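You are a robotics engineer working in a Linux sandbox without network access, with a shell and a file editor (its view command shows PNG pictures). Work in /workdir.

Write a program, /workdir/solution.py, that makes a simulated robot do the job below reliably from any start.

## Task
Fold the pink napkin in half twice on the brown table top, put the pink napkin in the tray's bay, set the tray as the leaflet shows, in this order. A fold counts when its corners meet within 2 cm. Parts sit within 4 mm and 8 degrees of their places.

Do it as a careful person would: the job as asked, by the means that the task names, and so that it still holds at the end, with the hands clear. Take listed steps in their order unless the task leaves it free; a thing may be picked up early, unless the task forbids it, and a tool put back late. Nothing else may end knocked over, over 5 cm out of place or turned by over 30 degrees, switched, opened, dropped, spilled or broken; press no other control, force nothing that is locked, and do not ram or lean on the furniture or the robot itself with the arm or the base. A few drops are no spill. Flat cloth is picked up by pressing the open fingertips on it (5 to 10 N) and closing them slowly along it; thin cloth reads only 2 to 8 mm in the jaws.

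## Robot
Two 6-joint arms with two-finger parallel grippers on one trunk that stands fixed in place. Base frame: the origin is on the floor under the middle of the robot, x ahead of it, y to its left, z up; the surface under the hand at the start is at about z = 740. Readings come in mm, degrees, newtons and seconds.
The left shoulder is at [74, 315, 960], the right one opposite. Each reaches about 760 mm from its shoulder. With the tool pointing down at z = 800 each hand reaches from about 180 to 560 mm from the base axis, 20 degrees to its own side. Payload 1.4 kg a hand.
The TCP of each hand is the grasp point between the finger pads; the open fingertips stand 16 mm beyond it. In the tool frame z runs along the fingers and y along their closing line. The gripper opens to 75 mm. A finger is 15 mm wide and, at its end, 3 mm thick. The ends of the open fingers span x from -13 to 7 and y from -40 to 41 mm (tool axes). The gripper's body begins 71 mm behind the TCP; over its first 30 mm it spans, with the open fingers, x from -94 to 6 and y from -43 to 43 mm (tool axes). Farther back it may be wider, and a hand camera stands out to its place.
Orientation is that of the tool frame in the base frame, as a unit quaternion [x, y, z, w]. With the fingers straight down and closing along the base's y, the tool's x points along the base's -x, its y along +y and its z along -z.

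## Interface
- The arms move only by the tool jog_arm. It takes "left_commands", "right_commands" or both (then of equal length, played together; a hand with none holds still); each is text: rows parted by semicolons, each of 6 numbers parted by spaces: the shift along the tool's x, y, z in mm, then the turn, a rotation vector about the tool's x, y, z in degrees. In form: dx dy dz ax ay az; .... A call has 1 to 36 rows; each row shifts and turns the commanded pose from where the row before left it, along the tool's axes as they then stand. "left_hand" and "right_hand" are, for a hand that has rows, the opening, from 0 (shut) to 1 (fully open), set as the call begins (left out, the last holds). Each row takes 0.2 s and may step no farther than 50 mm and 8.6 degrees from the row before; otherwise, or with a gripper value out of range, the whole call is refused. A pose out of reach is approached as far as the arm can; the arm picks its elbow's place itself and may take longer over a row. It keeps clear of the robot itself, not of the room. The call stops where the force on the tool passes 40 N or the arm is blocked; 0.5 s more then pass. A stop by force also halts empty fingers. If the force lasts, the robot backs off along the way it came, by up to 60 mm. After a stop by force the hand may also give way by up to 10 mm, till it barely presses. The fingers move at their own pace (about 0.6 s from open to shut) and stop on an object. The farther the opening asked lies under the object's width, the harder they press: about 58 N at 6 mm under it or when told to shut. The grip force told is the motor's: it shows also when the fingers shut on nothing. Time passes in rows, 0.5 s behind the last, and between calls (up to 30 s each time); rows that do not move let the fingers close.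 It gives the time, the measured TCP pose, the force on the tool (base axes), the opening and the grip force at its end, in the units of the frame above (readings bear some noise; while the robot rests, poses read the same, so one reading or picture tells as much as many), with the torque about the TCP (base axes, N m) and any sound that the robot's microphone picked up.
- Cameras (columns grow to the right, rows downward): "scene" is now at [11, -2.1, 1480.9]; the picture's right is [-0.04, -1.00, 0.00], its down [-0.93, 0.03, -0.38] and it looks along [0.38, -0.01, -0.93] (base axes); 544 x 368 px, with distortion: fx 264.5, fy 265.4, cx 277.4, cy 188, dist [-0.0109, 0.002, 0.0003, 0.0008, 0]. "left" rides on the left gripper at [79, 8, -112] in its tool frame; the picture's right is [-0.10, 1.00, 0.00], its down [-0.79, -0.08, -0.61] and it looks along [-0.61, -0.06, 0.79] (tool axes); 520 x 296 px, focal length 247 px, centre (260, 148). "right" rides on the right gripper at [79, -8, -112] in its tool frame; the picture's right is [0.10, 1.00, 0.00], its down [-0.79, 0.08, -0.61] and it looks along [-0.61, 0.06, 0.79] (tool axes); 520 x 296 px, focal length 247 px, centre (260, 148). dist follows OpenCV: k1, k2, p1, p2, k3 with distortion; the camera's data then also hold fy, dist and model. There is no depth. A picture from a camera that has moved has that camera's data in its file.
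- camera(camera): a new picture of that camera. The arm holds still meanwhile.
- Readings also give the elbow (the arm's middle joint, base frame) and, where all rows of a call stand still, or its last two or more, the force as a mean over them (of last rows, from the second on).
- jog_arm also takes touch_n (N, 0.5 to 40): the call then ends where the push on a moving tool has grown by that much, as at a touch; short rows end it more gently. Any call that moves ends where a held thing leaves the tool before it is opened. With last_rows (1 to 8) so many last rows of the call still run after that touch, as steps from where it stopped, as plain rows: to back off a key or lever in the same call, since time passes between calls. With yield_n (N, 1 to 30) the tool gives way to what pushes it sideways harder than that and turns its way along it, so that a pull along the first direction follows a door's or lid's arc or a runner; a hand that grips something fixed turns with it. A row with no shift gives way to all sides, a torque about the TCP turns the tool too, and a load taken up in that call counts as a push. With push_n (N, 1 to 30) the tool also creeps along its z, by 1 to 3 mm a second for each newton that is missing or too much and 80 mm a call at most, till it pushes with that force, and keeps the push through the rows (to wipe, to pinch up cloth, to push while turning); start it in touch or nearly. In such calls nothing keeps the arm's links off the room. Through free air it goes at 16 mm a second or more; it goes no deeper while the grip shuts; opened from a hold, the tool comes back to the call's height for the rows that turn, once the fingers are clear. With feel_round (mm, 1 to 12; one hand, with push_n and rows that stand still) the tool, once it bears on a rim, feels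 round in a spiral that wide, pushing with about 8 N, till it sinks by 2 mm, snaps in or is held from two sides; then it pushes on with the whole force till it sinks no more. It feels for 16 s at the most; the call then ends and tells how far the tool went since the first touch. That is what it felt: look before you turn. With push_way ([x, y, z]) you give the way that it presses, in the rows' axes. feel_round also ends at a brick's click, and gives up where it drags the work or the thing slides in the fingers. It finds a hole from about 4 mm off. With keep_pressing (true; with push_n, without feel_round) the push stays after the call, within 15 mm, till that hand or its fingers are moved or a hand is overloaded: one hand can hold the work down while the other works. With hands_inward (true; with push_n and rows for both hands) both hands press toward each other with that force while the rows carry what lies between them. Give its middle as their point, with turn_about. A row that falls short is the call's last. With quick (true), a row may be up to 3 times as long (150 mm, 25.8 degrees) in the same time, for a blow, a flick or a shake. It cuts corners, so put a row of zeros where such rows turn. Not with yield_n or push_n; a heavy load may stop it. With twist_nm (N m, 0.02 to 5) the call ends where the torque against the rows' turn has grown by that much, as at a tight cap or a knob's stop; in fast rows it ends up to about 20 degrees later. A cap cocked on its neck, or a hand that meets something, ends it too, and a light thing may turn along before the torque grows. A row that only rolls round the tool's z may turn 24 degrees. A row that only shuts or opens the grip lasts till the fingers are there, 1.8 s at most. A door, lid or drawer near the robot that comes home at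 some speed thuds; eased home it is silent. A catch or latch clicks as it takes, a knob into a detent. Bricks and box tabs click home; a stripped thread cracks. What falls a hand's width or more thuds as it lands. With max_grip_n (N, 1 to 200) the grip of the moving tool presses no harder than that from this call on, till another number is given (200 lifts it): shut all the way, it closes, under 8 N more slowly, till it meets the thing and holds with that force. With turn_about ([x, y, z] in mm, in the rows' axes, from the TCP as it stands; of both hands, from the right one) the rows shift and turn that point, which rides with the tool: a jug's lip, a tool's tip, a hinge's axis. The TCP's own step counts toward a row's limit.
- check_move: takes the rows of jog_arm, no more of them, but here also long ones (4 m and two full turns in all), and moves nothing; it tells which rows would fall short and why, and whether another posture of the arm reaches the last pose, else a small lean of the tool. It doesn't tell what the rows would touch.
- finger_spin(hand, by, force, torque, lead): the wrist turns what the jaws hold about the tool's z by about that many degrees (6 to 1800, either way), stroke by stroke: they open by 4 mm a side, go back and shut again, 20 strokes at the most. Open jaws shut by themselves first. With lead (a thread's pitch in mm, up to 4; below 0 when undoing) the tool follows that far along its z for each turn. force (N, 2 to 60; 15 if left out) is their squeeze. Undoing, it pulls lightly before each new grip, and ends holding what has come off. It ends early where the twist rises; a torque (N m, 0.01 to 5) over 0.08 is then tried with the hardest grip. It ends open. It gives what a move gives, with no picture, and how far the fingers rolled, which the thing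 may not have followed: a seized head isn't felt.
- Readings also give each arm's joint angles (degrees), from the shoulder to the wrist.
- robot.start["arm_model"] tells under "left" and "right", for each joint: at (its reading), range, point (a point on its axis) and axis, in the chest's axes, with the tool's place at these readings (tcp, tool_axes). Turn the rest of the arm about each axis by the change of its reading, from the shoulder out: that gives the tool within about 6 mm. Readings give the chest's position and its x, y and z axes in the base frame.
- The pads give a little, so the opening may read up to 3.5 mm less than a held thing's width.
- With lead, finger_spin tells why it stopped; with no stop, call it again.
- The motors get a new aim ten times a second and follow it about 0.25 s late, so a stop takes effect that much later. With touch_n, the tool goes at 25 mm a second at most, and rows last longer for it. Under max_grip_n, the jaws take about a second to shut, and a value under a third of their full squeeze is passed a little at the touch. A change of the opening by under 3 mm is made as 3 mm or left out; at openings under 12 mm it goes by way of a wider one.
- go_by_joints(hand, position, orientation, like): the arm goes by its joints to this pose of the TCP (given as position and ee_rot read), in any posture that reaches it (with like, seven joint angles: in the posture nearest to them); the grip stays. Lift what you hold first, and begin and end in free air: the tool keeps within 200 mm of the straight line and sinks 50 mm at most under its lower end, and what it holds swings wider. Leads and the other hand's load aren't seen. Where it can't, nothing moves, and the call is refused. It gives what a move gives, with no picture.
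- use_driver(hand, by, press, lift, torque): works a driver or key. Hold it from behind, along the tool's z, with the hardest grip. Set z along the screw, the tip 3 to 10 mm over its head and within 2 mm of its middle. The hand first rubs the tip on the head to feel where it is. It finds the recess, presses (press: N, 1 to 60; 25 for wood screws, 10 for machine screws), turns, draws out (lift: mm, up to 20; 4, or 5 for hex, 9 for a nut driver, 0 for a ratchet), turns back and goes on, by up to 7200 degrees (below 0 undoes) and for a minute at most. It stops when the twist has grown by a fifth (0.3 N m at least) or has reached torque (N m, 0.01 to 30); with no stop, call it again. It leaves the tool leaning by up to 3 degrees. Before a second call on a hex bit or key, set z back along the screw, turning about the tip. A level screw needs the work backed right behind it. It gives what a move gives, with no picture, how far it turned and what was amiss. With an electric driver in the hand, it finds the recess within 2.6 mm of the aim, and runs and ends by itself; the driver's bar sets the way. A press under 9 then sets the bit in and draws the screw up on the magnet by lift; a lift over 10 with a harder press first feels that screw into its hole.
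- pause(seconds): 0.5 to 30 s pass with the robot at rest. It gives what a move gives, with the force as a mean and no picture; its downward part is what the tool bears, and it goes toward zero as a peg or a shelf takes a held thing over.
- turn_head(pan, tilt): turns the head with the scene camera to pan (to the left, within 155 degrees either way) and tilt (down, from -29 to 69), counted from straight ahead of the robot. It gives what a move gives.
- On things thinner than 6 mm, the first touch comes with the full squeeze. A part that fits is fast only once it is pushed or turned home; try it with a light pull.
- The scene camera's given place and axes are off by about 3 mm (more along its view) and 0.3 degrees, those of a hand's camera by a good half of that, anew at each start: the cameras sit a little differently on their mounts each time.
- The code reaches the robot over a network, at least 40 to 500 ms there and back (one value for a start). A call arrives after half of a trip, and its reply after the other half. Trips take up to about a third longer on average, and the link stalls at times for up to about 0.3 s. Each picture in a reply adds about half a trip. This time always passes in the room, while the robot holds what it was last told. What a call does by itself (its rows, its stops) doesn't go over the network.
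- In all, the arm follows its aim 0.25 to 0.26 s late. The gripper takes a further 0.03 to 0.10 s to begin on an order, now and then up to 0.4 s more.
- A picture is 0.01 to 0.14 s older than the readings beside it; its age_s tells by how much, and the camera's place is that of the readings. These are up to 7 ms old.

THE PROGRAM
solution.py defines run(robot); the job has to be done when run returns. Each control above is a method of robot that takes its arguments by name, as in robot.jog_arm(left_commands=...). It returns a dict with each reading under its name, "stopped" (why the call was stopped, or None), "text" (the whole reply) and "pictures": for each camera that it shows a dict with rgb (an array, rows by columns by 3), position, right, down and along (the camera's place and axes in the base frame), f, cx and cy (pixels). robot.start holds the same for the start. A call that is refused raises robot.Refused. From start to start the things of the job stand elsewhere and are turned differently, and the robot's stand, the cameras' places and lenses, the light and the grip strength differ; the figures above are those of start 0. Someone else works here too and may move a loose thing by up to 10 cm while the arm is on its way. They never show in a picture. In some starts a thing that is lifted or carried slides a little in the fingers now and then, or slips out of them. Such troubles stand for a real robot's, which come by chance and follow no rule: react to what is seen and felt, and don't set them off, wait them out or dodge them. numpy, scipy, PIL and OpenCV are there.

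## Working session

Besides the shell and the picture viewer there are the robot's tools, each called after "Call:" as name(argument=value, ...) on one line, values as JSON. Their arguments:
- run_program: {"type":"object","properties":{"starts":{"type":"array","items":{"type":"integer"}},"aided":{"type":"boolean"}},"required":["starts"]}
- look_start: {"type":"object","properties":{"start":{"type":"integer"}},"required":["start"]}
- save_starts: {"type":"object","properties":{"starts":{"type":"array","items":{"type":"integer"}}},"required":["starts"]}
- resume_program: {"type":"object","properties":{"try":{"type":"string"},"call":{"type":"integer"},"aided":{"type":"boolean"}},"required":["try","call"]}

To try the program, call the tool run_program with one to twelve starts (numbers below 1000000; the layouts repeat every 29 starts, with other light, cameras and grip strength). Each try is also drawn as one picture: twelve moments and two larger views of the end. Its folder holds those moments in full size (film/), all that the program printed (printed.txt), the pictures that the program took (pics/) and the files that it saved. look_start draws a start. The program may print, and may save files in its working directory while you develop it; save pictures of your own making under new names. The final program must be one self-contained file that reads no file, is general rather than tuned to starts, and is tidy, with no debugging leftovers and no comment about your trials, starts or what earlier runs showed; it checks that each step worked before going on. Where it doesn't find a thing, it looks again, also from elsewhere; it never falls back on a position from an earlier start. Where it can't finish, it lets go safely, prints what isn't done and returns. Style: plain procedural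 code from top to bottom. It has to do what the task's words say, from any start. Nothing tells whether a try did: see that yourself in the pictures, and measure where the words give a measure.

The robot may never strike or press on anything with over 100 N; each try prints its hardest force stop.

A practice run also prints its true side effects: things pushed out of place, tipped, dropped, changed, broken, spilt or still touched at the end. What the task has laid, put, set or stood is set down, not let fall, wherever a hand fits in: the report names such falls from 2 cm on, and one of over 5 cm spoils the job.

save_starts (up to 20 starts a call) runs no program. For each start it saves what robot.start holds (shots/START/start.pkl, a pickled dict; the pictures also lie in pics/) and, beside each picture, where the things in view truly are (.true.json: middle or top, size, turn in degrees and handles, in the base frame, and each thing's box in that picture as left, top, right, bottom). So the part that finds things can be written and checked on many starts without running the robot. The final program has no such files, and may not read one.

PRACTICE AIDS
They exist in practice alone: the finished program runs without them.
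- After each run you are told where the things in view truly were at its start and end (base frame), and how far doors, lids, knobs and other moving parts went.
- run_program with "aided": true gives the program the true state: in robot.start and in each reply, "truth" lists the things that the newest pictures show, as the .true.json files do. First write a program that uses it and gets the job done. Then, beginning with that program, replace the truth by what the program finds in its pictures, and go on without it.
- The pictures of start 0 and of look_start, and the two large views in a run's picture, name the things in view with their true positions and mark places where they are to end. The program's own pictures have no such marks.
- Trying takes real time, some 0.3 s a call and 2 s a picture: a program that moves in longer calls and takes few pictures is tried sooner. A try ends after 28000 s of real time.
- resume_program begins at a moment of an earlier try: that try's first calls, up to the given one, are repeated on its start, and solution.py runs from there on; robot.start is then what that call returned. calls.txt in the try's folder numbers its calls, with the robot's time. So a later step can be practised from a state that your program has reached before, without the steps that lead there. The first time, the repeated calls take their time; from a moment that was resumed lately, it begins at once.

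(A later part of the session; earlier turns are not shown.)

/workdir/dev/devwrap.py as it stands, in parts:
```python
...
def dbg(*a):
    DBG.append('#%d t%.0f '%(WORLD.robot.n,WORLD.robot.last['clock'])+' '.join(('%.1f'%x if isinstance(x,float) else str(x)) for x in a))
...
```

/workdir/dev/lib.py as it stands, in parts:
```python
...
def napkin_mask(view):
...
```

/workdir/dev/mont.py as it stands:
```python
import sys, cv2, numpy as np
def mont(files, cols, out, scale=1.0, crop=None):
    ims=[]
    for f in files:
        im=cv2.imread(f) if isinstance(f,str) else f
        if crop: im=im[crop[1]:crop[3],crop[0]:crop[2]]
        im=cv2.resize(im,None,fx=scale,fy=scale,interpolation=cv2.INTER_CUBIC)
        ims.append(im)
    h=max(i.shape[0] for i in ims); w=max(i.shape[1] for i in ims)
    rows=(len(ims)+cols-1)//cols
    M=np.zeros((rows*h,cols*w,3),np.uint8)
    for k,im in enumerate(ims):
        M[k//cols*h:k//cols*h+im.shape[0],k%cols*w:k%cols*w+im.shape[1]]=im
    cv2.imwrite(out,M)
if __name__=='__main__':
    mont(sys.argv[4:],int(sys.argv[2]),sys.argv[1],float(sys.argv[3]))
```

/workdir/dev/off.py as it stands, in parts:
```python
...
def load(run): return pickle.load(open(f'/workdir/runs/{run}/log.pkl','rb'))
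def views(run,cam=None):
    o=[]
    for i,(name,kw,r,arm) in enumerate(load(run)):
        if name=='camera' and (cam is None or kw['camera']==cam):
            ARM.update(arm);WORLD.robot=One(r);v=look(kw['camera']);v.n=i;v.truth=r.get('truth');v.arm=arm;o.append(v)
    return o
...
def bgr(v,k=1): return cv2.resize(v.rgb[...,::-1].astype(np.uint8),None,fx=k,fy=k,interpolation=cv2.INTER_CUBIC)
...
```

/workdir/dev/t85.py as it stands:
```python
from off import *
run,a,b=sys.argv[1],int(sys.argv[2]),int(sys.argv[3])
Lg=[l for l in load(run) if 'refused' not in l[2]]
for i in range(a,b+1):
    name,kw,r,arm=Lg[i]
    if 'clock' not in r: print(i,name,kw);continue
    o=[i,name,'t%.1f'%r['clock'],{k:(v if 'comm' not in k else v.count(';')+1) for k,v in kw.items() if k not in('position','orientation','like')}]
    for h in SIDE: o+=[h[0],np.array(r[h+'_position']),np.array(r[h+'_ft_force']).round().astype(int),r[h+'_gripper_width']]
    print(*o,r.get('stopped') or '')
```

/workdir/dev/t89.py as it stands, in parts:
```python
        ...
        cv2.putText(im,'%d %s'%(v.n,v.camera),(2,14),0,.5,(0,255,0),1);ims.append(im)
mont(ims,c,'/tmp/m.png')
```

Call:
run_program(starts=[522,525,527,529,532,534,539,540,542,544,547,548], aided=false)

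```text
start 522: the program ran to its end; ended at 1383 s after 693 calls; force stops 0; side effects: none; picture: runs/080_start522/film.png
truly, at the start (base frame, mm): pink napkin middle [425.0, 104.0, 740.0], its own corners [[260.0, 274.0, 741.0], [258.0, -50.0, 741.0], [581.0, -59.0, 742.0], [584.0, 265.0, 741.0]], 100% lying open; brown table top top [590.0, 100.0, 740.0], turned -90.0 degrees; tray's bay top [365.0, -225.0, 748.0], turned -90.0 degrees; toasting flute middle [416.0, 327.0, 799.0], turned -170.0 degrees; copper bottle sleeve middle [311.0, 423.0, 762.0], turned -159.0 degrees; slim vase middle [288.0, 340.0, 782.0], turned -84.0 degrees; toasting flute middle [604.0, 490.0, 799.0], turned 100.0 degrees; small sparkling wine bottle middle [603.0, 378.0, 832.0], turned 172.0 degrees; silk rose middle [280.0, 249.0, 750.0], turned 36.0 degrees; rose block middle [410.0, 485.0, 761.0], turned -90.0 degrees; oak toast tray middle [400.0, -225.0, 754.0], turned -90.0 degrees
truly, at the end (base frame, mm): pink napkin middle [365.0, -236.0, 751.0], its own corners [[445.0, -156.0, 749.0], [437.0, -157.0, 750.0], [438.0, -164.0, 751.0], [446.0, -164.0, 749.0]], 26% lying open; brown table top top [590.0, 100.0, 740.0], turned -90.0 degrees; tray's bay top [365.0, -225.0, 748.0], turned -90.0 degrees; toasting flute middle [502.0, -123.0, 807.0], turned 50.0 degrees; copper bottle sleeve middle [501.0, -192.0, 770.0], turned 79.0 degrees; slim vase middle [503.0, -263.0, 790.0], turned -166.0 degrees; toasting flute middle [502.0, -327.0, 807.0], turned 77.0 degrees; small sparkling wine bottle middle [502.0, -191.0, 844.0], turned 80.0 degrees; silk rose middle [502.0, -263.0, 820.0], turned 123.0 degrees; rose block middle [410.0,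 485.0, 761.0], turned -90.0 degrees; oak toast tray middle [400.0, -225.0, 754.0], turned -90.0 degrees

start 525: the program ran to its end; ended at 1476 s after 719 calls; force stops 0; side effects: none; picture: runs/080_start525/film.png
truly, at the start (base frame, mm): pink napkin middle [375.0, 54.0, 740.0], its own corners [[210.0, 224.0, 741.0], [208.0, -100.0, 741.0], [531.0, -109.0, 742.0], [534.0, 215.0, 741.0]], 100% lying open; brown table top top [540.0, 50.0, 740.0], turned -90.0 degrees; tray's bay top [315.0, -275.0, 748.0], turned -90.0 degrees; toasting flute middle [235.0, 391.0, 799.0], turned 139.0 degrees; copper bottle sleeve middle [239.0, 268.0, 762.0], turned 101.0 degrees; slim vase middle [344.0, 343.0, 782.0], turned -167.0 degrees; toasting flute middle [444.0, 355.0, 799.0], turned -42.0 degrees; small sparkling wine bottle middle [562.0, 297.0, 832.0], turned -130.0 degrees; silk rose middle [412.0, 253.0, 749.0], turned 100.0 degrees; rose block middle [360.0, 435.0, 761.0], turned -90.0 degrees; oak toast tray middle [350.0, -275.0, 754.0], turned -90.0 degrees; leaflet middle [696.0, 17.0, 873.0], turned -99.0 degrees
truly, at the end (base frame, mm): pink napkin middle [315.0, -286.0, 752.0], its own corners [[390.0, -203.0, 749.0], [386.0, -205.0, 750.0], [387.0, -211.0, 751.0], [391.0, -210.0, 749.0]], 26% lying open; brown table top top [540.0, 50.0, 740.0], turned -90.0 degrees; tray's bay top [315.0, -275.0, 748.0], turned -90.0 degrees; toasting flute middle [453.0, -377.0, 807.0], turned 36.0 degrees; copper bottle sleeve middle [452.0, -243.0, 770.0], turned 41.0 degrees; slim vase middle [453.0, -313.0, 790.0], turned 135.0 degrees; toasting flute middle [452.0, -173.0, 807.0], turned 157.0 degrees; small sparkling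 wine bottle middle [451.0, -243.0, 844.0], turned 156.0 degrees; silk rose middle [451.0, -313.0, 820.0], turned 77.0 degrees; rose block middle [360.0, 435.0, 761.0], turned -90.0 degrees; oak toast tray middle [350.0, -275.0, 754.0], turned -90.0 degrees

start 527: the program ran to its end; ended at 1330 s after 683 calls; force stops 0; side effects: none; picture: runs/080_start527/film.png
truly, at the start (base frame, mm): pink napkin middle [391.0, -55.0, 740.0], its own corners [[217.0, 105.0, 741.0], [234.0, -218.0, 741.0], [556.0, -207.0, 743.0], [540.0, 115.0, 741.0]], 100% lying open; brown table top top [590.0, -50.0, 740.0], turned -90.0 degrees; tray's bay top [365.0, -375.0, 748.0], turned -90.0 degrees; toasting flute middle [672.0, 218.0, 799.0], turned -177.0 degrees; copper bottle sleeve middle [336.0, 234.0, 762.0], turned 98.0 degrees; slim vase middle [275.0, 311.0, 782.0], turned -14.0 degrees; toasting flute middle [586.0, 163.0, 799.0], turned -61.0 degrees; small sparkling wine bottle middle [424.0, 164.0, 832.0], turned 5.0 degrees; silk rose middle [277.0, 407.0, 749.0], turned 123.0 degrees; rose block middle [410.0, 335.0, 761.0], turned -90.0 degrees; oak toast tray middle [400.0, -375.0, 754.0], turned -90.0 degrees; leaflet middle [778.0, -114.0, 873.0], turned -109.0 degrees
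truly, at the end (base frame, mm): pink napkin middle [367.0, -390.0, 751.0], its own corners [[440.0, -309.0, 750.0], [446.0, -313.0, 750.0], [447.0, -319.0, 751.0], [440.0, -316.0, 749.0]], 27% lying open; brown table top top [590.0, -50.0, 740.0], turned -90.0 degrees; tray's bay top [365.0, -375.0, 748.0], turned -90.0 degrees; toasting flute middle [502.0, -477.0, 807.0], turned 172.0 degrees; copper bottle sleeve middle [503.0, -343.0, 770.0], turned -63.0 degrees; slim vase middle [503.0, -413.0, 790.0], turned -89.0 degrees; toasting flute middle [502.0, -273.0, 807.0], turned 138.0 degrees; small sparkling wine bottle middle [503.0, -343.0, 844.0], turned -58.0 degrees; silk rose middle [502.0, -413.0, 820.0], turned 78.0 degrees; rose block middle [410.0, 335.0, 761.0], turned -90.0 degrees; oak toast tray middle [400.0, -375.0, 754.0], turned -90.0 degrees

start 529: the program ran to its end; ended at 1659 s after 853 calls; force stops 2, the hardest at 42 N; side effects: none; picture: runs/080_start529/film.png
truly, at the start (base frame, mm): pink napkin middle [506.0, 103.0, 740.0], its own corners [[336.0, 267.0, 741.0], [344.0, -56.0, 741.0], [666.0, -54.0, 743.0], [660.0, 268.0, 741.0]], 100% lying open; brown table top top [640.0, 100.0, 740.0], turned -90.0 degrees; tray's bay top [415.0, -225.0, 748.0], turned -90.0 degrees; toasting flute middle [369.0, 297.0, 799.0], turned -90.0 degrees; copper bottle sleeve middle [347.0, 378.0, 762.0], turned 32.0 degrees; slim vase middle [565.0, 308.0, 782.0], turned -173.0 degrees; toasting flute middle [349.0, 572.0, 799.0], turned -71.0 degrees; small sparkling wine bottle middle [493.0, 328.0, 832.0], turned 60.0 degrees; silk rose middle [616.0, 484.0, 749.0], turned -143.0 degrees; rose block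 middle [460.0, 485.0, 761.0], turned -90.0 degrees; oak toast tray middle [450.0, -225.0, 754.0], turned -90.0 degrees
truly, at the end (base frame, mm): pink napkin middle [429.0, -235.0, 752.0], its own corners [[493.0, -141.0, 749.0], [492.0, -152.0, 750.0], [492.0, -161.0, 752.0], [496.0, -148.0, 749.0]], 27% lying open; brown table top top [640.0, 100.0, 740.0], turned -90.0 degrees; tray's bay top [415.0, -225.0, 748.0], turned -90.0 degrees; toasting flute middle [552.0, -327.0, 807.0], turned -42.0 degrees; copper bottle sleeve middle [552.0, -192.0, 770.0], turned -92.0 degrees; slim vase middle [553.0, -265.0, 790.0], turned -178.0 degrees; toasting flute middle [552.0, -122.0, 807.0], turned 107.0 degrees; small sparkling wine bottle middle [553.0, -193.0, 844.0], turned -22.0 degrees; silk rose middle [553.0, -266.0, 820.0], turned 34.0 degrees; rose block middle [460.0, 485.0, 761.0], turned -90.0 degrees; oak toast tray middle [450.0, -225.0, 754.0], turned -90.0 degrees
A mishap: the fingers have missed the rose.
A mishap: the fingers have missed the rose.
A mishap: the rose has slipped out.

start 532: the program ran to its end; ended at 1433 s after 697 calls; force stops 0; side effects: none; picture: runs/080_start532/film.png
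truly, at the start (base frame, mm): pink napkin middle [475.0, -96.0, 740.0], its own corners [[310.0, 74.0, 741.0], [308.0, -250.0, 741.0], [631.0, -259.0, 742.0], [634.0, 65.0, 741.0]], 100% lying open; brown table top top [640.0, -100.0, 740.0], turned -90.0 degrees; tray's bay top [415.0, -425.0, 748.0], turned -90.0 degrees; toasting flute middle [511.0, 198.0, 799.0], turned -103.0 degrees; copper bottle sleeve middle [699.0, 171.0, 762.0], turned -114.0 degrees; slim vase middle [486.0, 107.0, 782.0], turned 174.0 degrees; toasting flute middle [684.0, 60.0, 799.0], turned -78.0 degrees; small sparkling wine bottle middle [356.0, 279.0, 832.0], turned 28.0 degrees; silk rose middle [343.0, 94.0, 750.0], turned -152.0 degrees; rose block middle [460.0, 285.0, 761.0], turned -90.0 degrees; oak toast tray middle [450.0, -425.0, 754.0], turned -90.0 degrees
truly, at the end (base frame, mm): pink napkin middle [427.0, -442.0, 752.0], its own corners [[498.0, -360.0, 750.0], [506.0, -365.0, 750.0], [505.0, -367.0, 751.0], [496.0, -365.0, 749.0]], 26% lying open; brown table top top [640.0, -100.0, 740.0], turned -90.0 degrees; tray's bay top [415.0, -425.0, 748.0], turned -90.0 degrees; toasting flute middle [552.0, -323.0, 807.0], turned 115.0 degrees; copper bottle sleeve middle [553.0, -394.0, 770.0], turned 146.0 degrees; slim vase middle [553.0, -465.0, 790.0], turned 175.0 degrees; toasting flute middle [552.0, -527.0, 807.0], turned -139.0 degrees; small sparkling wine bottle middle [553.0, -393.0, 844.0], turned -53.0 degrees; silk rose middle [555.0, -466.0, 820.0], turned 166.0 degrees; oak toast tray middle [450.0, -425.0, 754.0], turned -90.0 degrees; rose block middle [460.0, 285.0, 761.0], turned -90.0 degrees

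start 534: the program ran to its end; ended at 1458 s after 795 calls; force stops 0; side effects: none; picture: runs/080_start534/film.png
truly, at the start (base frame, mm): pink napkin middle [531.0, -64.0, 740.0], its own corners [[364.0, 103.0, 741.0], [367.0, -220.0, 741.0], [689.0, -223.0, 743.0], [687.0, 99.0, 741.0]], 100% lying open; brown table top top [690.0, -50.0, 740.0], turned -90.0 degrees; tray's bay top [465.0, -375.0, 748.0], turned -90.0 degrees; toasting flute middle [369.0, 345.0, 799.0], turned 78.0 degrees; copper bottle sleeve middle [755.0, 194.0, 762.0], turned 29.0 degrees; slim vase middle [529.0, 406.0, 782.0], turned 112.0 degrees; toasting flute middle [392.0, 172.0, 799.0], turned 145.0 degrees; small sparkling wine bottle middle [502.0, 239.0, 832.0], turned -180.0 degrees; silk rose middle [614.0, 271.0, 749.0], turned 32.0 degrees; rose block middle [510.0, 335.0, 761.0], turned -90.0 degrees; oak toast tray middle [500.0, -375.0, 754.0], turned -90.0 degrees
truly, at the end (base frame, mm): pink napkin middle [469.0, -385.0, 752.0], its own corners [[547.0, -310.0, 751.0], [549.0, -312.0, 752.0], [550.0, -316.0, 752.0], [549.0, -316.0, 749.0]], 26% lying open; brown table top top [690.0, -50.0, 740.0], turned -90.0 degrees; tray's bay top [465.0, -375.0, 748.0], turned -90.0 degrees; toasting flute middle [602.0, -477.0, 807.0], turned 6.0 degrees; copper bottle sleeve middle [601.0, -342.0, 770.0], turned -57.0 degrees; slim vase middle [603.0, -414.0, 790.0], turned 17.0 degrees; toasting flute middle [602.0, -273.0, 807.0], turned 32.0 degrees; small sparkling wine bottle middle [602.0, -343.0, 844.0], turned 108.0 degrees; silk rose middle [601.0, -415.0, 820.0], turned 75.0 degrees; rose block middle [510.0, 335.0, 761.0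], turned -90.0 degrees; oak toast tray middle [500.0, -375.0, 754.0], turned -90.0 degrees
A mishap: the sleeve has slipped out.

start 539: the program ran to its end; ended at 1360 s after 724 calls; force stops 0; side effects: none; picture: runs/080_start539/film.png
truly, at the start (base frame, mm): pink napkin middle [425.0, -96.0, 740.0], its own corners [[260.0, 74.0, 741.0], [258.0, -250.0, 741.0], [581.0, -259.0, 742.0], [584.0, 65.0, 741.0]], 100% lying open; brown table top top [590.0, -100.0, 740.0], turned -90.0 degrees; tray's bay top [365.0, -425.0, 748.0], turned -90.0 degrees; toasting flute middle [322.0, 246.0, 799.0], turned 43.0 degrees; copper bottle sleeve middle [349.0, 155.0, 762.0], turned 0.0 degrees; slim vase middle [477.0, 326.0, 782.0], turned 9.0 degrees; toasting flute middle [240.0, 151.0, 799.0], turned -22.0 degrees; small sparkling wine bottle middle [437.0, 183.0, 832.0], turned -160.0 degrees; silk rose middle [272.0, 55.0, 749.0], turned 150.0 degrees; rose block middle [410.0, 285.0, 761.0], turned -90.0 degrees; oak toast tray middle [400.0, -425.0, 754.0], turned -90.0 degrees
truly, at the end (base frame, mm): pink napkin middle [379.0, -436.0, 755.0], its own corners [[463.0, -368.0, 761.0], [460.0, -377.0, 759.0], [460.0, -383.0, 759.0], [463.0, -379.0, 759.0]], 25% lying open; brown table top top [590.0, -100.0, 740.0], turned -90.0 degrees; tray's bay top [365.0, -425.0, 748.0], turned -90.0 degrees; toasting flute middle [503.0, -528.0, 807.0], turned -20.0 degrees; copper bottle sleeve middle [502.0, -393.0, 770.0], turned -23.0 degrees; slim vase middle [503.0, -464.0, 790.0], turned -16.0 degrees; toasting flute middle [502.0, -323.0, 807.0], turned -136.0 degrees; small sparkling wine bottle middle [501.0, -392.0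, 844.0], turned 141.0 degrees; silk rose middle [504.0, -465.0, 820.0], turned 78.0 degrees; oak toast tray middle [400.0, -425.0, 754.0], turned -90.0 degrees; rose block middle [410.0, 285.0, 761.0], turned -90.0 degrees
A mishap: the flute has slipped out.

start 540: the program ran to its end; ended at 1496 s after 726 calls; force stops 0; side effects: none; picture: runs/080_start540/film.png
truly, at the start (base frame, mm): pink napkin middle [504.0, -4.0, 740.0], its own corners [[334.0, 160.0, 741.0], [343.0, -164.0, 741.0], [665.0, -160.0, 743.0], [657.0, 162.0, 741.0]], 100% lying open; brown table top top [690.0, 0.0, 740.0], turned -90.0 degrees; tray's bay top [465.0, -325.0, 748.0], turned -90.0 degrees; toasting flute middle [492.0, 503.0, 799.0], turned -123.0 degrees; copper bottle sleeve middle [349.0, 332.0, 762.0], turned 101.0 degrees; slim vase middle [482.0, 371.0, 782.0], turned 116.0 degrees; toasting flute middle [739.0, 267.0, 799.0], turned -48.0 degrees; small sparkling wine bottle middle [525.0, 255.0, 832.0], turned 67.0 degrees; silk rose middle [614.0, 385.0, 749.0], turned 126.0 degrees; oak toast tray middle [500.0, -325.0, 754.0], turned -90.0 degrees; rose block middle [604.0, 431.0, 761.0], turned -120.0 degrees
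truly, at the end (base frame, mm): pink napkin middle [467.0, -334.0, 752.0], its own corners [[539.0, -254.0, 749.0], [546.0, -257.0, 749.0], [548.0, -259.0, 750.0], [541.0, -267.0, 749.0]], 26% lying open; brown table top top [690.0, 0.0, 740.0], turned -90.0 degrees; tray's bay top [465.0, -325.0, 748.0], turned -90.0 degrees; toasting flute middle [602.0, -427.0, 807.0], turned -167.0 degrees; copper bottle sleeve middle [602.0, -293.0, 770.0], turned 4.0 degrees; slim vase middle [601.0, -365.0, 790.0], turned 81.0 degrees; toasting flute middle [601.0, -223.0, 807.0], turned -166.0 degrees; small sparkling wine bottle middle [602.0, -294.0, 844.0], turned -12.0 degrees; silk rose middle [602.0, -365.0, 820.0], turned 77.0 degrees; oak toast tray middle [500.0, -325.0, 754.0], turned -90.0 degrees
A mishap: the fingers have missed the sleeve.

start 542: the program ran to its end; ended at 1629 s after 792 calls; force stops 0; side effects: none; picture: runs/080_start542/film.png
truly, at the start (base frame, mm): pink napkin middle [507.0, 47.0, 740.0], its own corners [[335.0, 209.0, 741.0], [347.0, -114.0, 741.0], [669.0, -108.0, 742.0], [659.0, 214.0, 741.0]], 100% lying open; brown table top top [640.0, 50.0, 740.0], turned -90.0 degrees; tray's bay top [415.0, -275.0, 748.0], turned -90.0 degrees; toasting flute middle [548.0, 333.0, 799.0], turned 32.0 degrees; copper bottle sleeve middle [320.0, 359.0, 762.0], turned 152.0 degrees; slim vase middle [305.0, 267.0, 782.0], turned 170.0 degrees; toasting flute middle [582.0, 415.0, 799.0], turned -24.0 degrees; small sparkling wine bottle middle [657.0, 259.0, 832.0], turned 19.0 degrees; silk rose middle [396.0, 414.0, 749.0], turned 11.0 degrees; rose block middle [460.0, 435.0, 761.0], turned -90.0 degrees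; oak toast tray middle [450.0, -275.0, 754.0], turned -90.0 degrees
truly, at the end (base frame, mm): pink napkin middle [418.0, -284.0, 752.0], its own corners [[493.0, -200.0, 749.0], [484.0, -202.0, 751.0], [486.0, -205.0, 751.0], [493.0, -205.0, 749.0]], 26% lying open; brown table top top [640.0, 50.0, 740.0], turned -90.0 degrees; tray's bay top [415.0, -275.0, 748.0], turned -90.0 degrees; toasting flute middle [552.0, -173.0, 807.0], turned -139.0 degrees; copper bottle sleeve middle [553.0, -243.0, 770.0], turned 22.0 degrees; slim vase middle [553.0, -315.0, 790.0], turned -143.0 degrees; toasting flute middle [553.0, -377.0, 807.0], turned -51.0 degrees; small sparkling wine bottle middle [553.0, -243.0, 844.0], turned -61.0 degrees; silk rose middle [553.0, -316.0, 820.0], turned 125.0 degrees; rose block middle [460.0, 435.0, 761.0], turned -90.0 degrees; oak toast tray middle [450.0, -275.0, 754.0], turned -90.0 degrees

start 544: the program ran to its end; ended at 1315 s after 732 calls; force stops 0; side effects: none; picture: runs/080_start544/film.png
truly, at the start (base frame, mm): pink napkin middle [525.0, 104.0, 740.0], its own corners [[360.0, 274.0, 741.0], [358.0, -50.0, 741.0], [681.0, -59.0, 742.0], [684.0, 265.0, 741.0]], 100% lying open; brown table top top [690.0, 100.0, 740.0], turned -90.0 degrees; tray's bay top [465.0, -225.0, 748.0], turned -90.0 degrees; toasting flute middle [565.0, 314.0, 799.0], turned -140.0 degrees; copper bottle sleeve middle [394.0, 404.0, 762.0], turned -71.0 degrees; slim vase middle [417.0, 502.0, 782.0], turned 147.0 degrees; toasting flute middle [630.0, 575.0, 799.0], turned 121.0 degrees; small sparkling wine bottle middle [733.0, 363.0, 832.0], turned 40.0 degrees; silk rose middle [448.0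, 301.0, 750.0], turned 40.0 degrees; rose block middle [510.0, 485.0, 761.0], turned -90.0 degrees; oak toast tray middle [500.0, -225.0, 754.0], turned -90.0 degrees
truly, at the end (base frame, mm): pink napkin middle [459.0, -246.0, 751.0], its own corners [[532.0, -160.0, 750.0], [527.0, -164.0, 751.0], [527.0, -168.0, 752.0], [531.0, -166.0, 749.0]], 27% lying open; brown table top top [690.0, 100.0, 740.0], turned -90.0 degrees; tray's bay top [465.0, -225.0, 748.0], turned -90.0 degrees; toasting flute middle [602.0, -122.0, 807.0], turned 107.0 degrees; copper bottle sleeve middle [602.0, -194.0, 770.0], turned -124.0 degrees; slim vase middle [603.0, -265.0, 790.0], turned 114.0 degrees; toasting flute middle [603.0, -327.0, 807.0], turned 93.0 degrees; small sparkling wine bottle middle [602.0, -194.0, 844.0], turned -12.0 degrees; silk rose middle [602.0, -264.0, 820.0], turned 123.0 degrees; rose block middle [510.0, 485.0, 761.0], turned -90.0 degrees
A mishap: the fingers have missed the sleeve.

start 547: the program ran to its end; ended at 1610 s after 854 calls; force stops 0; side effects: none; picture: runs/080_start547/film.png
truly, at the start (base frame, mm): pink napkin middle [425.0, 4.0, 740.0], its own corners [[260.0, 174.0, 741.0], [258.0, -150.0, 741.0], [581.0, -159.0, 742.0], [584.0, 165.0, 741.0]], 100% lying open; brown table top top [590.0, 0.0, 740.0], turned -90.0 degrees; tray's bay top [365.0, -325.0, 748.0], turned -90.0 degrees; toasting flute middle [325.0, 236.0, 799.0], turned 55.0 degrees; copper bottle sleeve middle [632.0, 247.0, 762.0], turned 130.0 degrees; slim vase middle [494.0, 245.0, 782.0], turned -90.0 degrees; toasting flute middle [310.0, 377.0, 799.0], turned -51.0 degrees; small sparkling wine bottle middle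 [591.0, 390.0, 832.0], turned 42.0 degrees; silk rose middle [440.0, 136.0, 750.0], turned 144.0 degrees; rose block middle [410.0, 385.0, 761.0], turned -90.0 degrees; oak toast tray middle [400.0, -325.0, 754.0], turned -90.0 degrees
truly, at the end (base frame, mm): pink napkin middle [363.0, -339.0, 752.0], its own corners [[435.0, -246.0, 751.0], [438.0, -272.0, 751.0], [440.0, -277.0, 751.0], [433.0, -252.0, 749.0]], 28% lying open; brown table top top [590.0, 0.0, 740.0], turned -90.0 degrees; tray's bay top [365.0, -325.0, 748.0], turned -90.0 degrees; toasting flute middle [502.0, -223.0, 807.0], turned -50.0 degrees; copper bottle sleeve middle [501.0, -292.0, 770.0], turned 57.0 degrees; slim vase middle [503.0, -363.0, 790.0], turned -139.0 degrees; toasting flute middle [502.0, -427.0, 807.0], turned -133.0 degrees; small sparkling wine bottle middle [501.0, -292.0, 844.0], turned -64.0 degrees; silk rose middle [502.0, -364.0, 820.0], turned 77.0 degrees; rose block middle [410.0, 385.0, 761.0], turned -90.0 degrees; oak toast tray middle [400.0, -325.0, 754.0], turned -90.0 degrees
A mishap: the sleeve does not go in.

start 548: the program ran to its end; ended at 1428 s after 706 calls; force stops 0; side effects: none; picture: runs/080_start548/film.png
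truly, at the start (base frame, mm): pink napkin middle [473.0, -55.0, 740.0], its own corners [[309.0, 115.0, 741.0], [306.0, -209.0, 741.0], [628.0, -217.0, 743.0], [632.0, 106.0, 741.0]], 100% lying open; brown table top top [590.0, -50.0, 740.0], turned -90.0 degrees; tray's bay top [365.0, -375.0, 748.0], turned -90.0 degrees; toasting flute middle [490.0, 415.0, 799.0], turned 177.0 degrees; copper bottle sleeve middle [342.0, 199.0, 762.0], turned 178.0 degrees; slim vase middle [276.0, 203.0, 782.0], turned 176.0 degrees; toasting flute middle [659.0, 191.0, 799.0], turned 166.0 degrees; small sparkling wine bottle middle [444.0, 197.0, 832.0], turned 34.0 degrees; silk rose middle [613.0, 298.0, 749.0], turned 149.0 degrees; rose block middle [410.0, 335.0, 761.0], turned -90.0 degrees; oak toast tray middle [400.0, -375.0, 754.0], turned -90.0 degrees
truly, at the end (base frame, mm): pink napkin middle [364.0, -385.0, 752.0], its own corners [[448.0, -313.0, 750.0], [446.0, -319.0, 751.0], [448.0, -321.0, 751.0], [447.0, -316.0, 749.0]], 26% lying open; brown table top top [590.0, -50.0, 740.0], turned -90.0 degrees; tray's bay top [365.0, -375.0, 748.0], turned -90.0 degrees; toasting flute middle [502.0, -477.0, 807.0], turned 135.0 degrees; copper bottle sleeve middle [502.0, -343.0, 770.0], turned 109.0 degrees; slim vase middle [503.0, -414.0, 790.0], turned -122.0 degrees; toasting flute middle [501.0, -273.0, 807.0], turned 21.0 degrees; small sparkling wine bottle middle [502.0, -342.0, 844.0], turned -48.0 degrees; silk rose middle [502.0, -415.0, 820.0], turned 73.0 degrees; rose block middle [410.0, 335.0, 761.0], turned -90.0 degrees; oak toast tray middle [400.0, -375.0, 754.0], turned -90.0 degrees
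```

```bash
cd /workdir/runs; for s in 547 529; do sed -n '/CHECKPOINT 1$/,/CHECKPOINT 4/p' 080_start$s/dbg.txt | grep -v -E 'slide|rock' | cut -c1-200; done; for f in 080*/dbg.txt; do echo ${f:9:3} $(grep -E ' (crease|corner|alone|there) \[' $f | awk '{print $3,$4,$5}') $(grep ' end ' $f | sed 's/.* end//; s/ c \[.*holds/ holds/'); done; grep -h -B6 -A6 STOPPED 080*/dbg.txt | cut -c1-220
```

```text
#103 t240 CHECKPOINT 1
#103 t240 NAP1 [16.2, 16.2]
#110 t253 line [464.6   6.5  -3.2] 324.0 depth 271.5
#110 t253 lay [381.5  35.3   0. ] [0 0] 30 220.0
#117 t270 still 177 0.3
#125 t288 pinched [2.1, 2.1]
#126 t294 hang [2.1, 2.1]
#127 t301 laid [2.1, 2.1]
#134 t322 CHECKPOINT 2
#134 t322 NAP2 [16.2, 16.2]
#136 t322 strip [ 372.  -124.4    1.3] corner [159.9  -2. ] [153.9  -0.2   0. ] 324.2 c [-369  132 -369  132 -369  132 -369  132]
#140 t332 still 109 0.3
#151 t346 crease [1.8, 16.2]
#160 t370 corner [1.8, 2.1]
#161 t374 page [  0.2   0.2   1.3  -1.9 -10.2]
#163 t378 end [147.7 216.2   0. ] guess [152.9 218.5] c [-369  132 -369  132 -369  132 -369  132] holds [-135.5   34.2] [-28.8  25. ]
#164 t383 landed [1.8, 2.1]
#164 t383 tips 482,60,754 380,31,762 miss 1,4,-2 -6,-6,-2
#170 t392 alone [13.8, 2.1]
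#178 t409 CHECKPOINT 3
#178 t409 NAP3 [13.8, 20.1]
#180 t409 quarter [354.6 -60.6 740. ] [434.5 -59.4 740. ] 157.9 156.4
#186 t422 still 77 0.1
#197 t437 crease [1.8, 20.1]
#207 t467 corner [1.8, 3.6]
#209 t471 alone [15.9, 3.6]
#211 t482 there [15.9, 2.4]
#218 t501 CHECKPOINT 4
#111 t252 CHECKPOINT 1
#111 t252 NAP1 [16.4, 16.4]
#118 t266 line [464.  101.8  -0.5] 318.9 depth 270.7
#118 t266 lay [380.2 126.6  -0.5] [0 0] 30 220.0
#126 t284 still 224 0.2
#137 t305 pinched [2.2, 2.2]
#138 t310 hang [2.2, 2.2]
#139 t318 laid [2.2, 2.2]
#146 t336 CHECKPOINT 2
#146 t336 NAP2 [16.4, 16.4]
#148 t336 strip [372.2 -31.1   0.1] corner [155.4   1.3] [153.9  -0.9   0. ] 321.6 c [-372   31 -372   31 -372   31 -372   31]
#150 t344 still 99 0.3
#161 t358 crease [1.8, 16.4]
#170 t382 corner [1.8, 2.0]
#171 t387 page [-2.9 -3.5 -4.7 -3.3 -8.9]
#173 t391 end [128.7 192.8   0. ] guess [148.4 196.3] c [-372   31 -372   31 -372   31 -372   31] holds [-132.3   30.6] [-30.2  28.2]
#174 t397 landed [1.8, 2.0]
#174 t397 tips 472,127,755 376,102,765 miss 3,1,1 -5,-4,-1
#180 t406 alone [13.8, 2.0]
#188 t423 CHECKPOINT 3
#188 t423 NAP3 [13.8, 20.0]
#190 t423 quarter [355.8   9.1 740. ] [435.2   9.3 740. ] 163.2 156.6
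#195 t435 still 103 0.4
#202 t444 STOPPED stopped in row 2 (left hand): the force on the tool passed its limit at 42 N (the readings are from after the stop); the commanded pose is now the measured one {}
#203 t446 STOPPED stopped in row 2 (left hand): the force on the tool passed its limit at 42 N (the readings are from after the stop); the commanded pose is now the measured one {}
#206 t450 crease [1.6, 20.0]
#215 t479 corner [1.6, 2.8]
#217 t484 alone [15.6, 2.8]
#219 t493 there [15.6, 2.8]
#226 t510 CHECKPOINT 4
522 strip [373.8 -43.5 crease [1.9, 16.0] corner [1.9, 2.3] alone [13.9, 2.1] crease [3.4, 20.1] corner [2.9, 2.5] alone [15.8, 2.5] there [15.8, 2.5] [147.4 183.9 0. ] guess [152.5 196.8] holds [-134.9 33.4] [-28.8 27.5]
525 strip [369.5 -65.5 crease [1.8, 16.2] corner [1.8, 2.1] alone [13.9, 2.0] crease [3.4, 20.0] corner [2.9, 2.4] alone [16.0, 2.4] there [16.0, 2.4] [133.8 190.6 0. ] guess [151.1 196.9] holds [-135.7 31.2] [-31.3 29.9]
527 strip [ 373.3 crease [1.9, 16.3] corner [1.9, 2.0] alone [13.9, 2.0] crease [3.6, 20.1] corner [3.2, 3.2] alone [16.2, 3.2] there [16.2, 2.4] [150.5 282.3 0. ] guess [153.8 282.4] holds [-136.8 30.8] [-26.6 30.8]
529 strip [372.2 -31.1 crease [1.8, 16.4] corner [1.8, 2.0] alone [13.8, 2.0] crease [1.6, 20.0] corner [1.6, 2.8] alone [15.6, 2.8] there [15.6, 2.8] [128.7 192.8 0. ] guess [148.4 196.3] holds [-132.3 30.6] [-30.2 28.2]
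532 strip [ 377.2 crease [1.8, 16.2] corner [1.8, 2.1] alone [13.8, 2.1] crease [1.8, 20.1] corner [1.8, 2.4] alone [15.9, 2.4] there [15.9, 2.4] [139.2 288. 0. ] guess [147.8 287.5] holds [-130.5 33.4] [-27.6 28.2]
534 strip [ 371.4 crease [1.9, 16.3] corner [1.8, 2.1] alone [13.8, 2.0] crease [2.0, 20.0] corner [1.9, 3.2] alone [15.9, 3.2] there [15.9, 2.5] [148.6 281.1 0. ] guess [146.7 282.4] holds [-130.4 26.2] [-29.7 27.9]
539 strip [ 372.1 crease [1.9, 16.2] corner [1.9, 2.2] alone [13.8, 2.2] crease [4.1, 20.0] corner [3.5, 3.8] alone [15.7, 3.5] there [15.7, 2.7] [155.1 278.1 0. ] guess [150.2 284.3] holds [-135.5 31.8] [-27.4 29. ]
540 strip [ 370.5 crease [1.7, 16.3] corner [1.7, 2.0] alone [13.9, 2.0] crease [3.1, 20.1] corner [2.0, 7.5] alone [16.0, 7.5] there [16.0, 7.5] [146. 227.5 0. ] guess [149.8 232.1] holds [-132.5 28.6] [-28.3 30.5]
542 strip [378.8 -92. crease [1.9, 16.3] corner [1.9, 2.1] alone [13.8, 2.1] crease [3.5, 20.2] corner [2.2, 2.6] alone [16.3, 2.6] there [16.3, 2.6] [153.2 197.5 0. ] guess [151.1 196.7] holds [-134.7 30.7] [-30.2 30.6]
544 strip [396.9 -56.2 crease [1.9, 16.2] corner [1.9, 2.0] alone [13.9, 2.0] crease [1.9, 20.1] corner [1.9, 2.4] alone [16.0, 2.4] there [16.0, 2.4] [155.8 182. 0. ] guess [147.1 193.3] holds [-130.7 32.1] [-28.3 30.9]
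547 strip [ 372. crease [1.8, 16.2] corner [1.8, 2.1] alone [13.8, 2.1] crease [1.8, 20.1] corner [1.8, 3.6] alone [15.9, 3.6] there [15.9, 2.4] [147.7 216.2 0. ] guess [152.9 218.5] holds [-135.5 34.2] [-28.8 25. ]
548 strip [ 368.2 crease [2.0, 15.9] corner [1.7, 2.0] alone [13.9, 2.0] crease [6.1, 20.0] corner [5.2, 3.2] alone [16.2, 3.2] there [16.2, 3.2] [144.5 276.9 0. ] guess [153. 274.9] holds [-136.1 33. ] [-29.4 32. ]
#195 t435 still 103 0.4
#197 t439   slide 2,0,-3
#198 t440   slide 4,-1,0
#199 t441   slide 9,-1,0
#200 t442   slide 13,-1,1
#201 t443   slide 17,-1,2
#202 t444 STOPPED stopped in row 2 (left hand): the force on the tool passed its limit at 42 N (the readings are from after the stop); the commanded pose is now the measured one {}
#202 t444   slide 23,-1,1
#203 t446 STOPPED stopped in row 2 (left hand): the force on the tool passed its limit at 42 N (the readings are from after the stop); the commanded pose is now the measured one {}
#203 t446   slide 21,-1,1
#204 t447   slide -8,4,-7
#206 t450 crease [1.6, 20.0]
#215 t479 corner [1.6, 2.8]
#217 t484 alone [15.6, 2.8]
#219 t493 there [15.6, 2.8]
--
#570 t1142   lags [1.7 2.8 2.2 2.1 3.5 5.7 7. ]
#575 t1149 left rose 0.75 1,1,0
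#578 t1154 plan right rose h105 p60 w54 389,34 to 552,-263 room 12
#580 t1160 confirm 0.54 [-5.6 -0.8 -0. ]
#592 t1176   lags [1.  0.8 1.7 2.3 3.  5.3]
#594 t1179 gripped 30.8 of 30.0
#596 t1188 STOPPED stopped in row 5 (right hand): the held thing left the tool; the commanded pose is now the measured one {}
#596 t1188 MISHAP the rose has slipped out 
#603 t1201 survey lost
#606 t1210 SHORT ["left hand out of reach, approached as far as the arm can: row 9 (row 9: the arm would meet the robot's body; short by 12.0 mm and 4.0 degrees)"]
#609 t1213 SHORT ["left hand out of reach, approached as far as the arm can: row 1 (row 1: the arm would meet the robot's body; short by 7.0 mm and 2.0 degrees)"]
#613 t1220 7 bl 66/0 -1 | fl 83/51 -1 | fl 82/42 -1 | ro_ 71/64 -1
#614 t1220 plan right rose h105 p60 w54 314,23 to 552,-263 room 14
--
#194 t449   load 0.67 1 [ 5.5 -2.2  2.4] tilt [-2.7  2.4]
#199 t456   lags [1.4 3.3 5.5 7.8]
#204 t462 left sleeve 0.97 9,-5,0
#207 t469 plan right sleeve h40 p30 w75 442,-109 to 597,-340 room 35
#210 t476 confirm 0.60 [-2.6 11.1 -5. ]
#214 t484 gripped 59.3 of 60.6
#217 t490 STOPPED stopped in row 4 (right hand): the held thing left the tool; the commanded pose is now the measured one {}
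#217 t490 MISHAP the sleeve has slipped out 
#224 t501 survey lost
#232 t522 7 bo 50/46 -1 | va 70/57 -1 | bl 71/0 -1 | fl 79/58 -1 | fl 75/47 -1 | ro_ 42/33 -1 | sl 62/40 -1
#233 t522 plan right sleeve h40 p30 w75 431,-109 to 597,-340 room 35
#235 t534 confirm 0.43 [-1.3  4.1 -0.1]
#240 t543 gripped 59.4 of 60.6
--
#518 t1002 left vase 0.85 6,0,2
#518 t1002 CHECKPOINT 7
#521 t1008 plan left rose h42 p98 w29 599,277 to 377,-22 room 12
#523 t1014 confirm 0.73 [18.   7.7  1.6]
#531 t1024   lags [1.6 7.9]
#533 t1028 gripped 4.1 of 5.4
#537 t1032 STOPPED stopped in row 2 (left hand): the arm was blocked; the commanded pose is now the measured one {}
#541 t1042   load 0.00 6 [-2.5  5.4 -2.1] tilt [ 29.7 -59.2]
#545 t1050   lags [2.3 4.6 7. ]
#550 t1056 left rose 0.78 -1,3,-1
#553 t1062 plan right rose h106 p55 w54 434,-106 to 596,-411 room 16
#555 t1067 confirm 0.58 [-7.   5.9  0.1]
#567 t1082   lags [-0.3 -0.5 -1.6 -1.   1.3  3.7]
--
#571 t1075 D low 67[2,-2]
#576 t1081 left rose 0.60 1,0,-1
#576 t1081 CHECKPOINT 8
#581 t1093 plan left flute h55 p35 w69 241,164 to 400,-149 room 24
#584 t1103 confirm 0.72 [  1.3 -11.7  -0.6]
#587 t1110 gripped 44.8 of 45.0
#589 t1118 STOPPED stopped in row 18 (left hand): the held thing left the tool; the commanded pose is now the measured one {}
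#589 t1118 MISHAP the flute has slipped out 
#596 t1130 survey lost
#604 t1146 7 bl 75/0 -1 | fl 74/42 -1 | fl 38/45 -1
#605 t1146 plan right flute h55 p35 w69 324,-39 to 511,-317 room 31
#609 t1164 confirm 0.65 [ 2.5  3.3 -0.5]
#613 t1172 gripped 44.6 of 45.0
```

View /workdir/runs/080_start547/film.png

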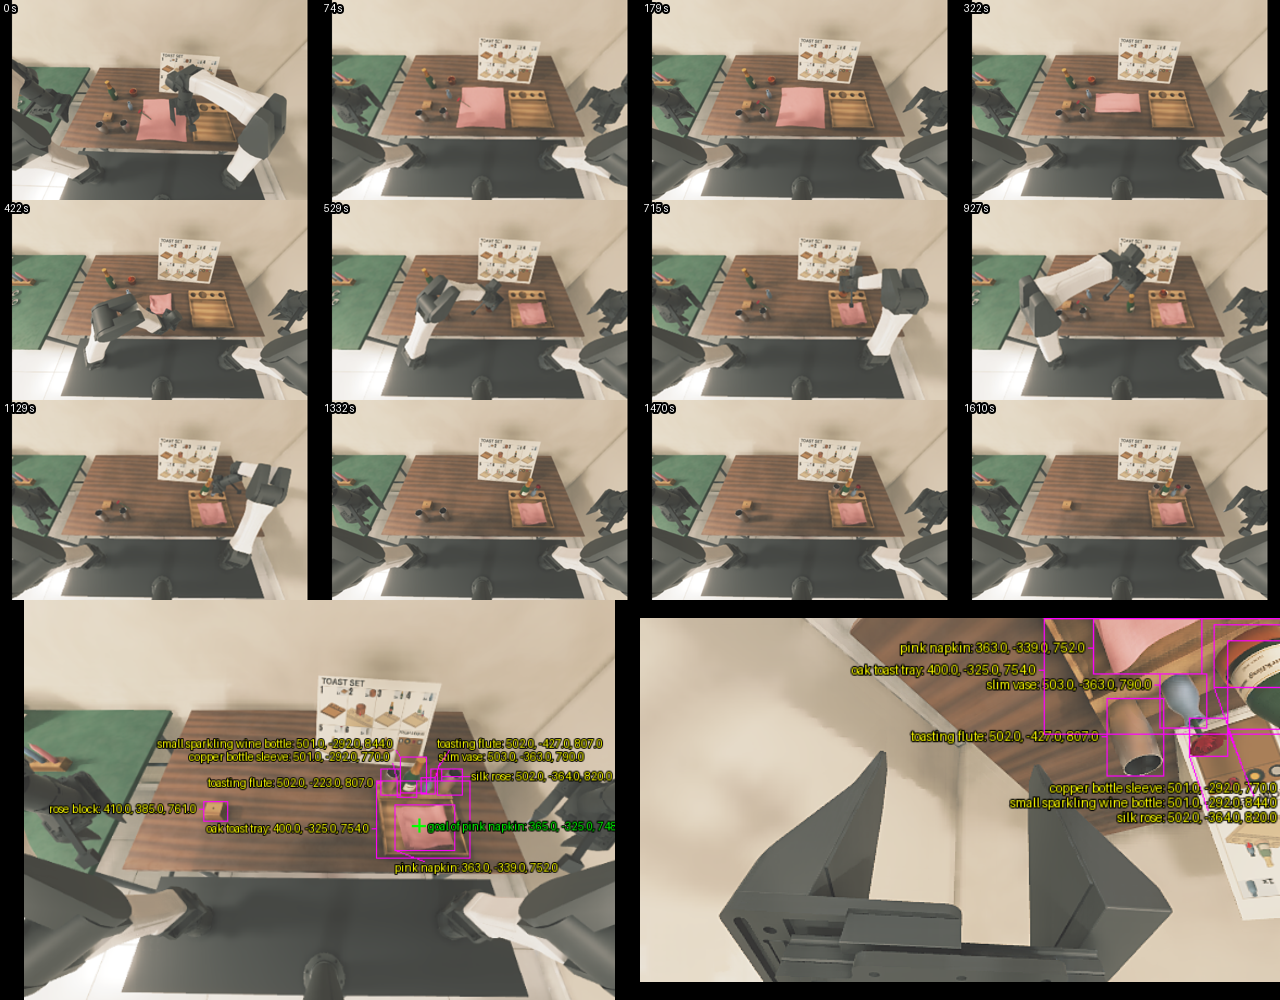

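```bash
cd /workdir/dev; python3 t85.py 080_start529 193 207 | cut -c1-200; cat > t100.py <<'E'
from off import *
ims=[]
for run in sys.argv[1:]:
    d=open('../runs/%s/dbg.txt'%run).read().split('\n')
    a=[int(l.split()[0][1:]) for l in d if ' landed ' in l][0];b=[int(l.split()[0][1:]) for l in d if 'CHECKPOINT 4' in l][0]
    Lg=load(run);ok=[i for i,l in enumerate(Lg) if 'refused' not in l[2]];a,b=ok[a],ok[b]
    V=[v for v in views(run) if a<=v.n<=b]
    S=[v for v in V if v.camera=='scene'];R=[v for v in V if v.camera=='right']
    ims.append(cv2.resize(bgr(R[0]),(703,400)))
    for v in (S[0],S[-1]):
        m=napkin_mask(v);y,x=np.argwhere(m).mean(0).astype(int)
        im=cv2.resize(bgr(v)[y-40:y+40,x-40:x+40],(400,400),interpolation=cv2.INTER_CUBIC);ims.append(im)
    ims[-3:]=[np.hstack(ims[-3:])];cv2.putText(ims[-1],run[-3:],(2,14),0,.5,(0,255,0),1)
cv2.imwrite('/tmp/m.png',np.vstack(ims))
E
python3 t100.py 080_start547 080_start529 080_start548
```

```text
193 jog_arm t434.1 {'left_commands': 2} l [331.4  33.2 790.6] [0 0 0] 49.8 r [ 231.5 -487.9 1022.5] [0 0 0] 20.0 
194 jog_arm t435.1 {'left_commands': 2} l [333.5  35.3 791.4] [0 0 1] 49.8 r [ 231.5 -487.9 1022.5] [0 1 0] 20.0 
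195 camera {'camera': 'scene'}
196 jog_arm t437.9 {'left_commands': 9} l [332.   35.3 777.7] [-15   5  22] 49.6 r [ 231.5 -487.9 1022.5] [1 0 0] 20.0 
197 jog_arm t439.0 {'left_commands': 2} l [336.4  35.6 781.5] [-1  0 -2] 49.8 r [ 231.5 -487.9 1022.5] [ 0  0 -1] 20.0 
198 jog_arm t440.0 {'left_commands': 2} l [339.8  36.3 779.4] [-9  3  9] 49.8 r [ 231.5 -487.9 1022.5] [0 0 0] 20.0 
199 jog_arm t441.1 {'left_commands': 2} l [341.2  36.4 779. ] [-16   4  17] 49.8 r [ 231.5 -487.9 1022.5] [-1  1  0] 20.0 
200 jog_arm t442.2 {'left_commands': 2} l [343.1  36.6 778.1] [-20   6  21] 49.8 r [ 231.6 -487.9 1022.5] [0 0 0] 20.0 
201 jog_arm t443.2 {'left_commands': 2} l [344.8  36.5 777.4] [-23   6  25] 50.0 r [ 231.5 -487.9 1022.5] [0 0 0] 20.0 
202 jog_arm t444.2 {'left_commands': 2} l [344.   36.2 778.8] [0 0 1] 49.8 r [ 231.6 -488.  1022.5] [0 1 1] 20.0 stopped in row 2 (left hand): the force on the tool passed its limit at 42 N (the readi
203 jog_arm t445.7 {'left_commands': 2} l [352.4  36.1 778.8] [ 0 -1  1] 49.8 r [ 231.7 -487.8 1022.5] [-1  1  0] 20.0 stopped in row 2 (left hand): the force on the tool passed its limit at 42 N (the
204 jog_arm t446.8 {'left_commands': 2} l [381.7  31.6 787.3] [-2  1  0] 49.8 r [ 231.7 -487.8 1022.5] [-1  0  0] 20.0 
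205 jog_arm t448.2 {'left_hand': 0.16, 'left_commands': 4} l [365.1  42.  769.1] [1 0 1] 12.0 r [ 231.6 -487.8 1022.5] [ 0 -1  0] 20.0 
206 jog_arm t450.1 {'left_hand': 0.0, 'left_commands': 4} l [366.9  40.1 771.7] [0 0 1] 1.6 r [ 231.6 -487.8 1022.5] [ 0 -1  0] 20.0 
207 jog_arm t454.8 {'left_commands': 20} l [379.9  59.9 810.9] [0 0 1] 1.6 r [ 231.6 -487.8 1022.5] [0 0 0] 20.0 
```

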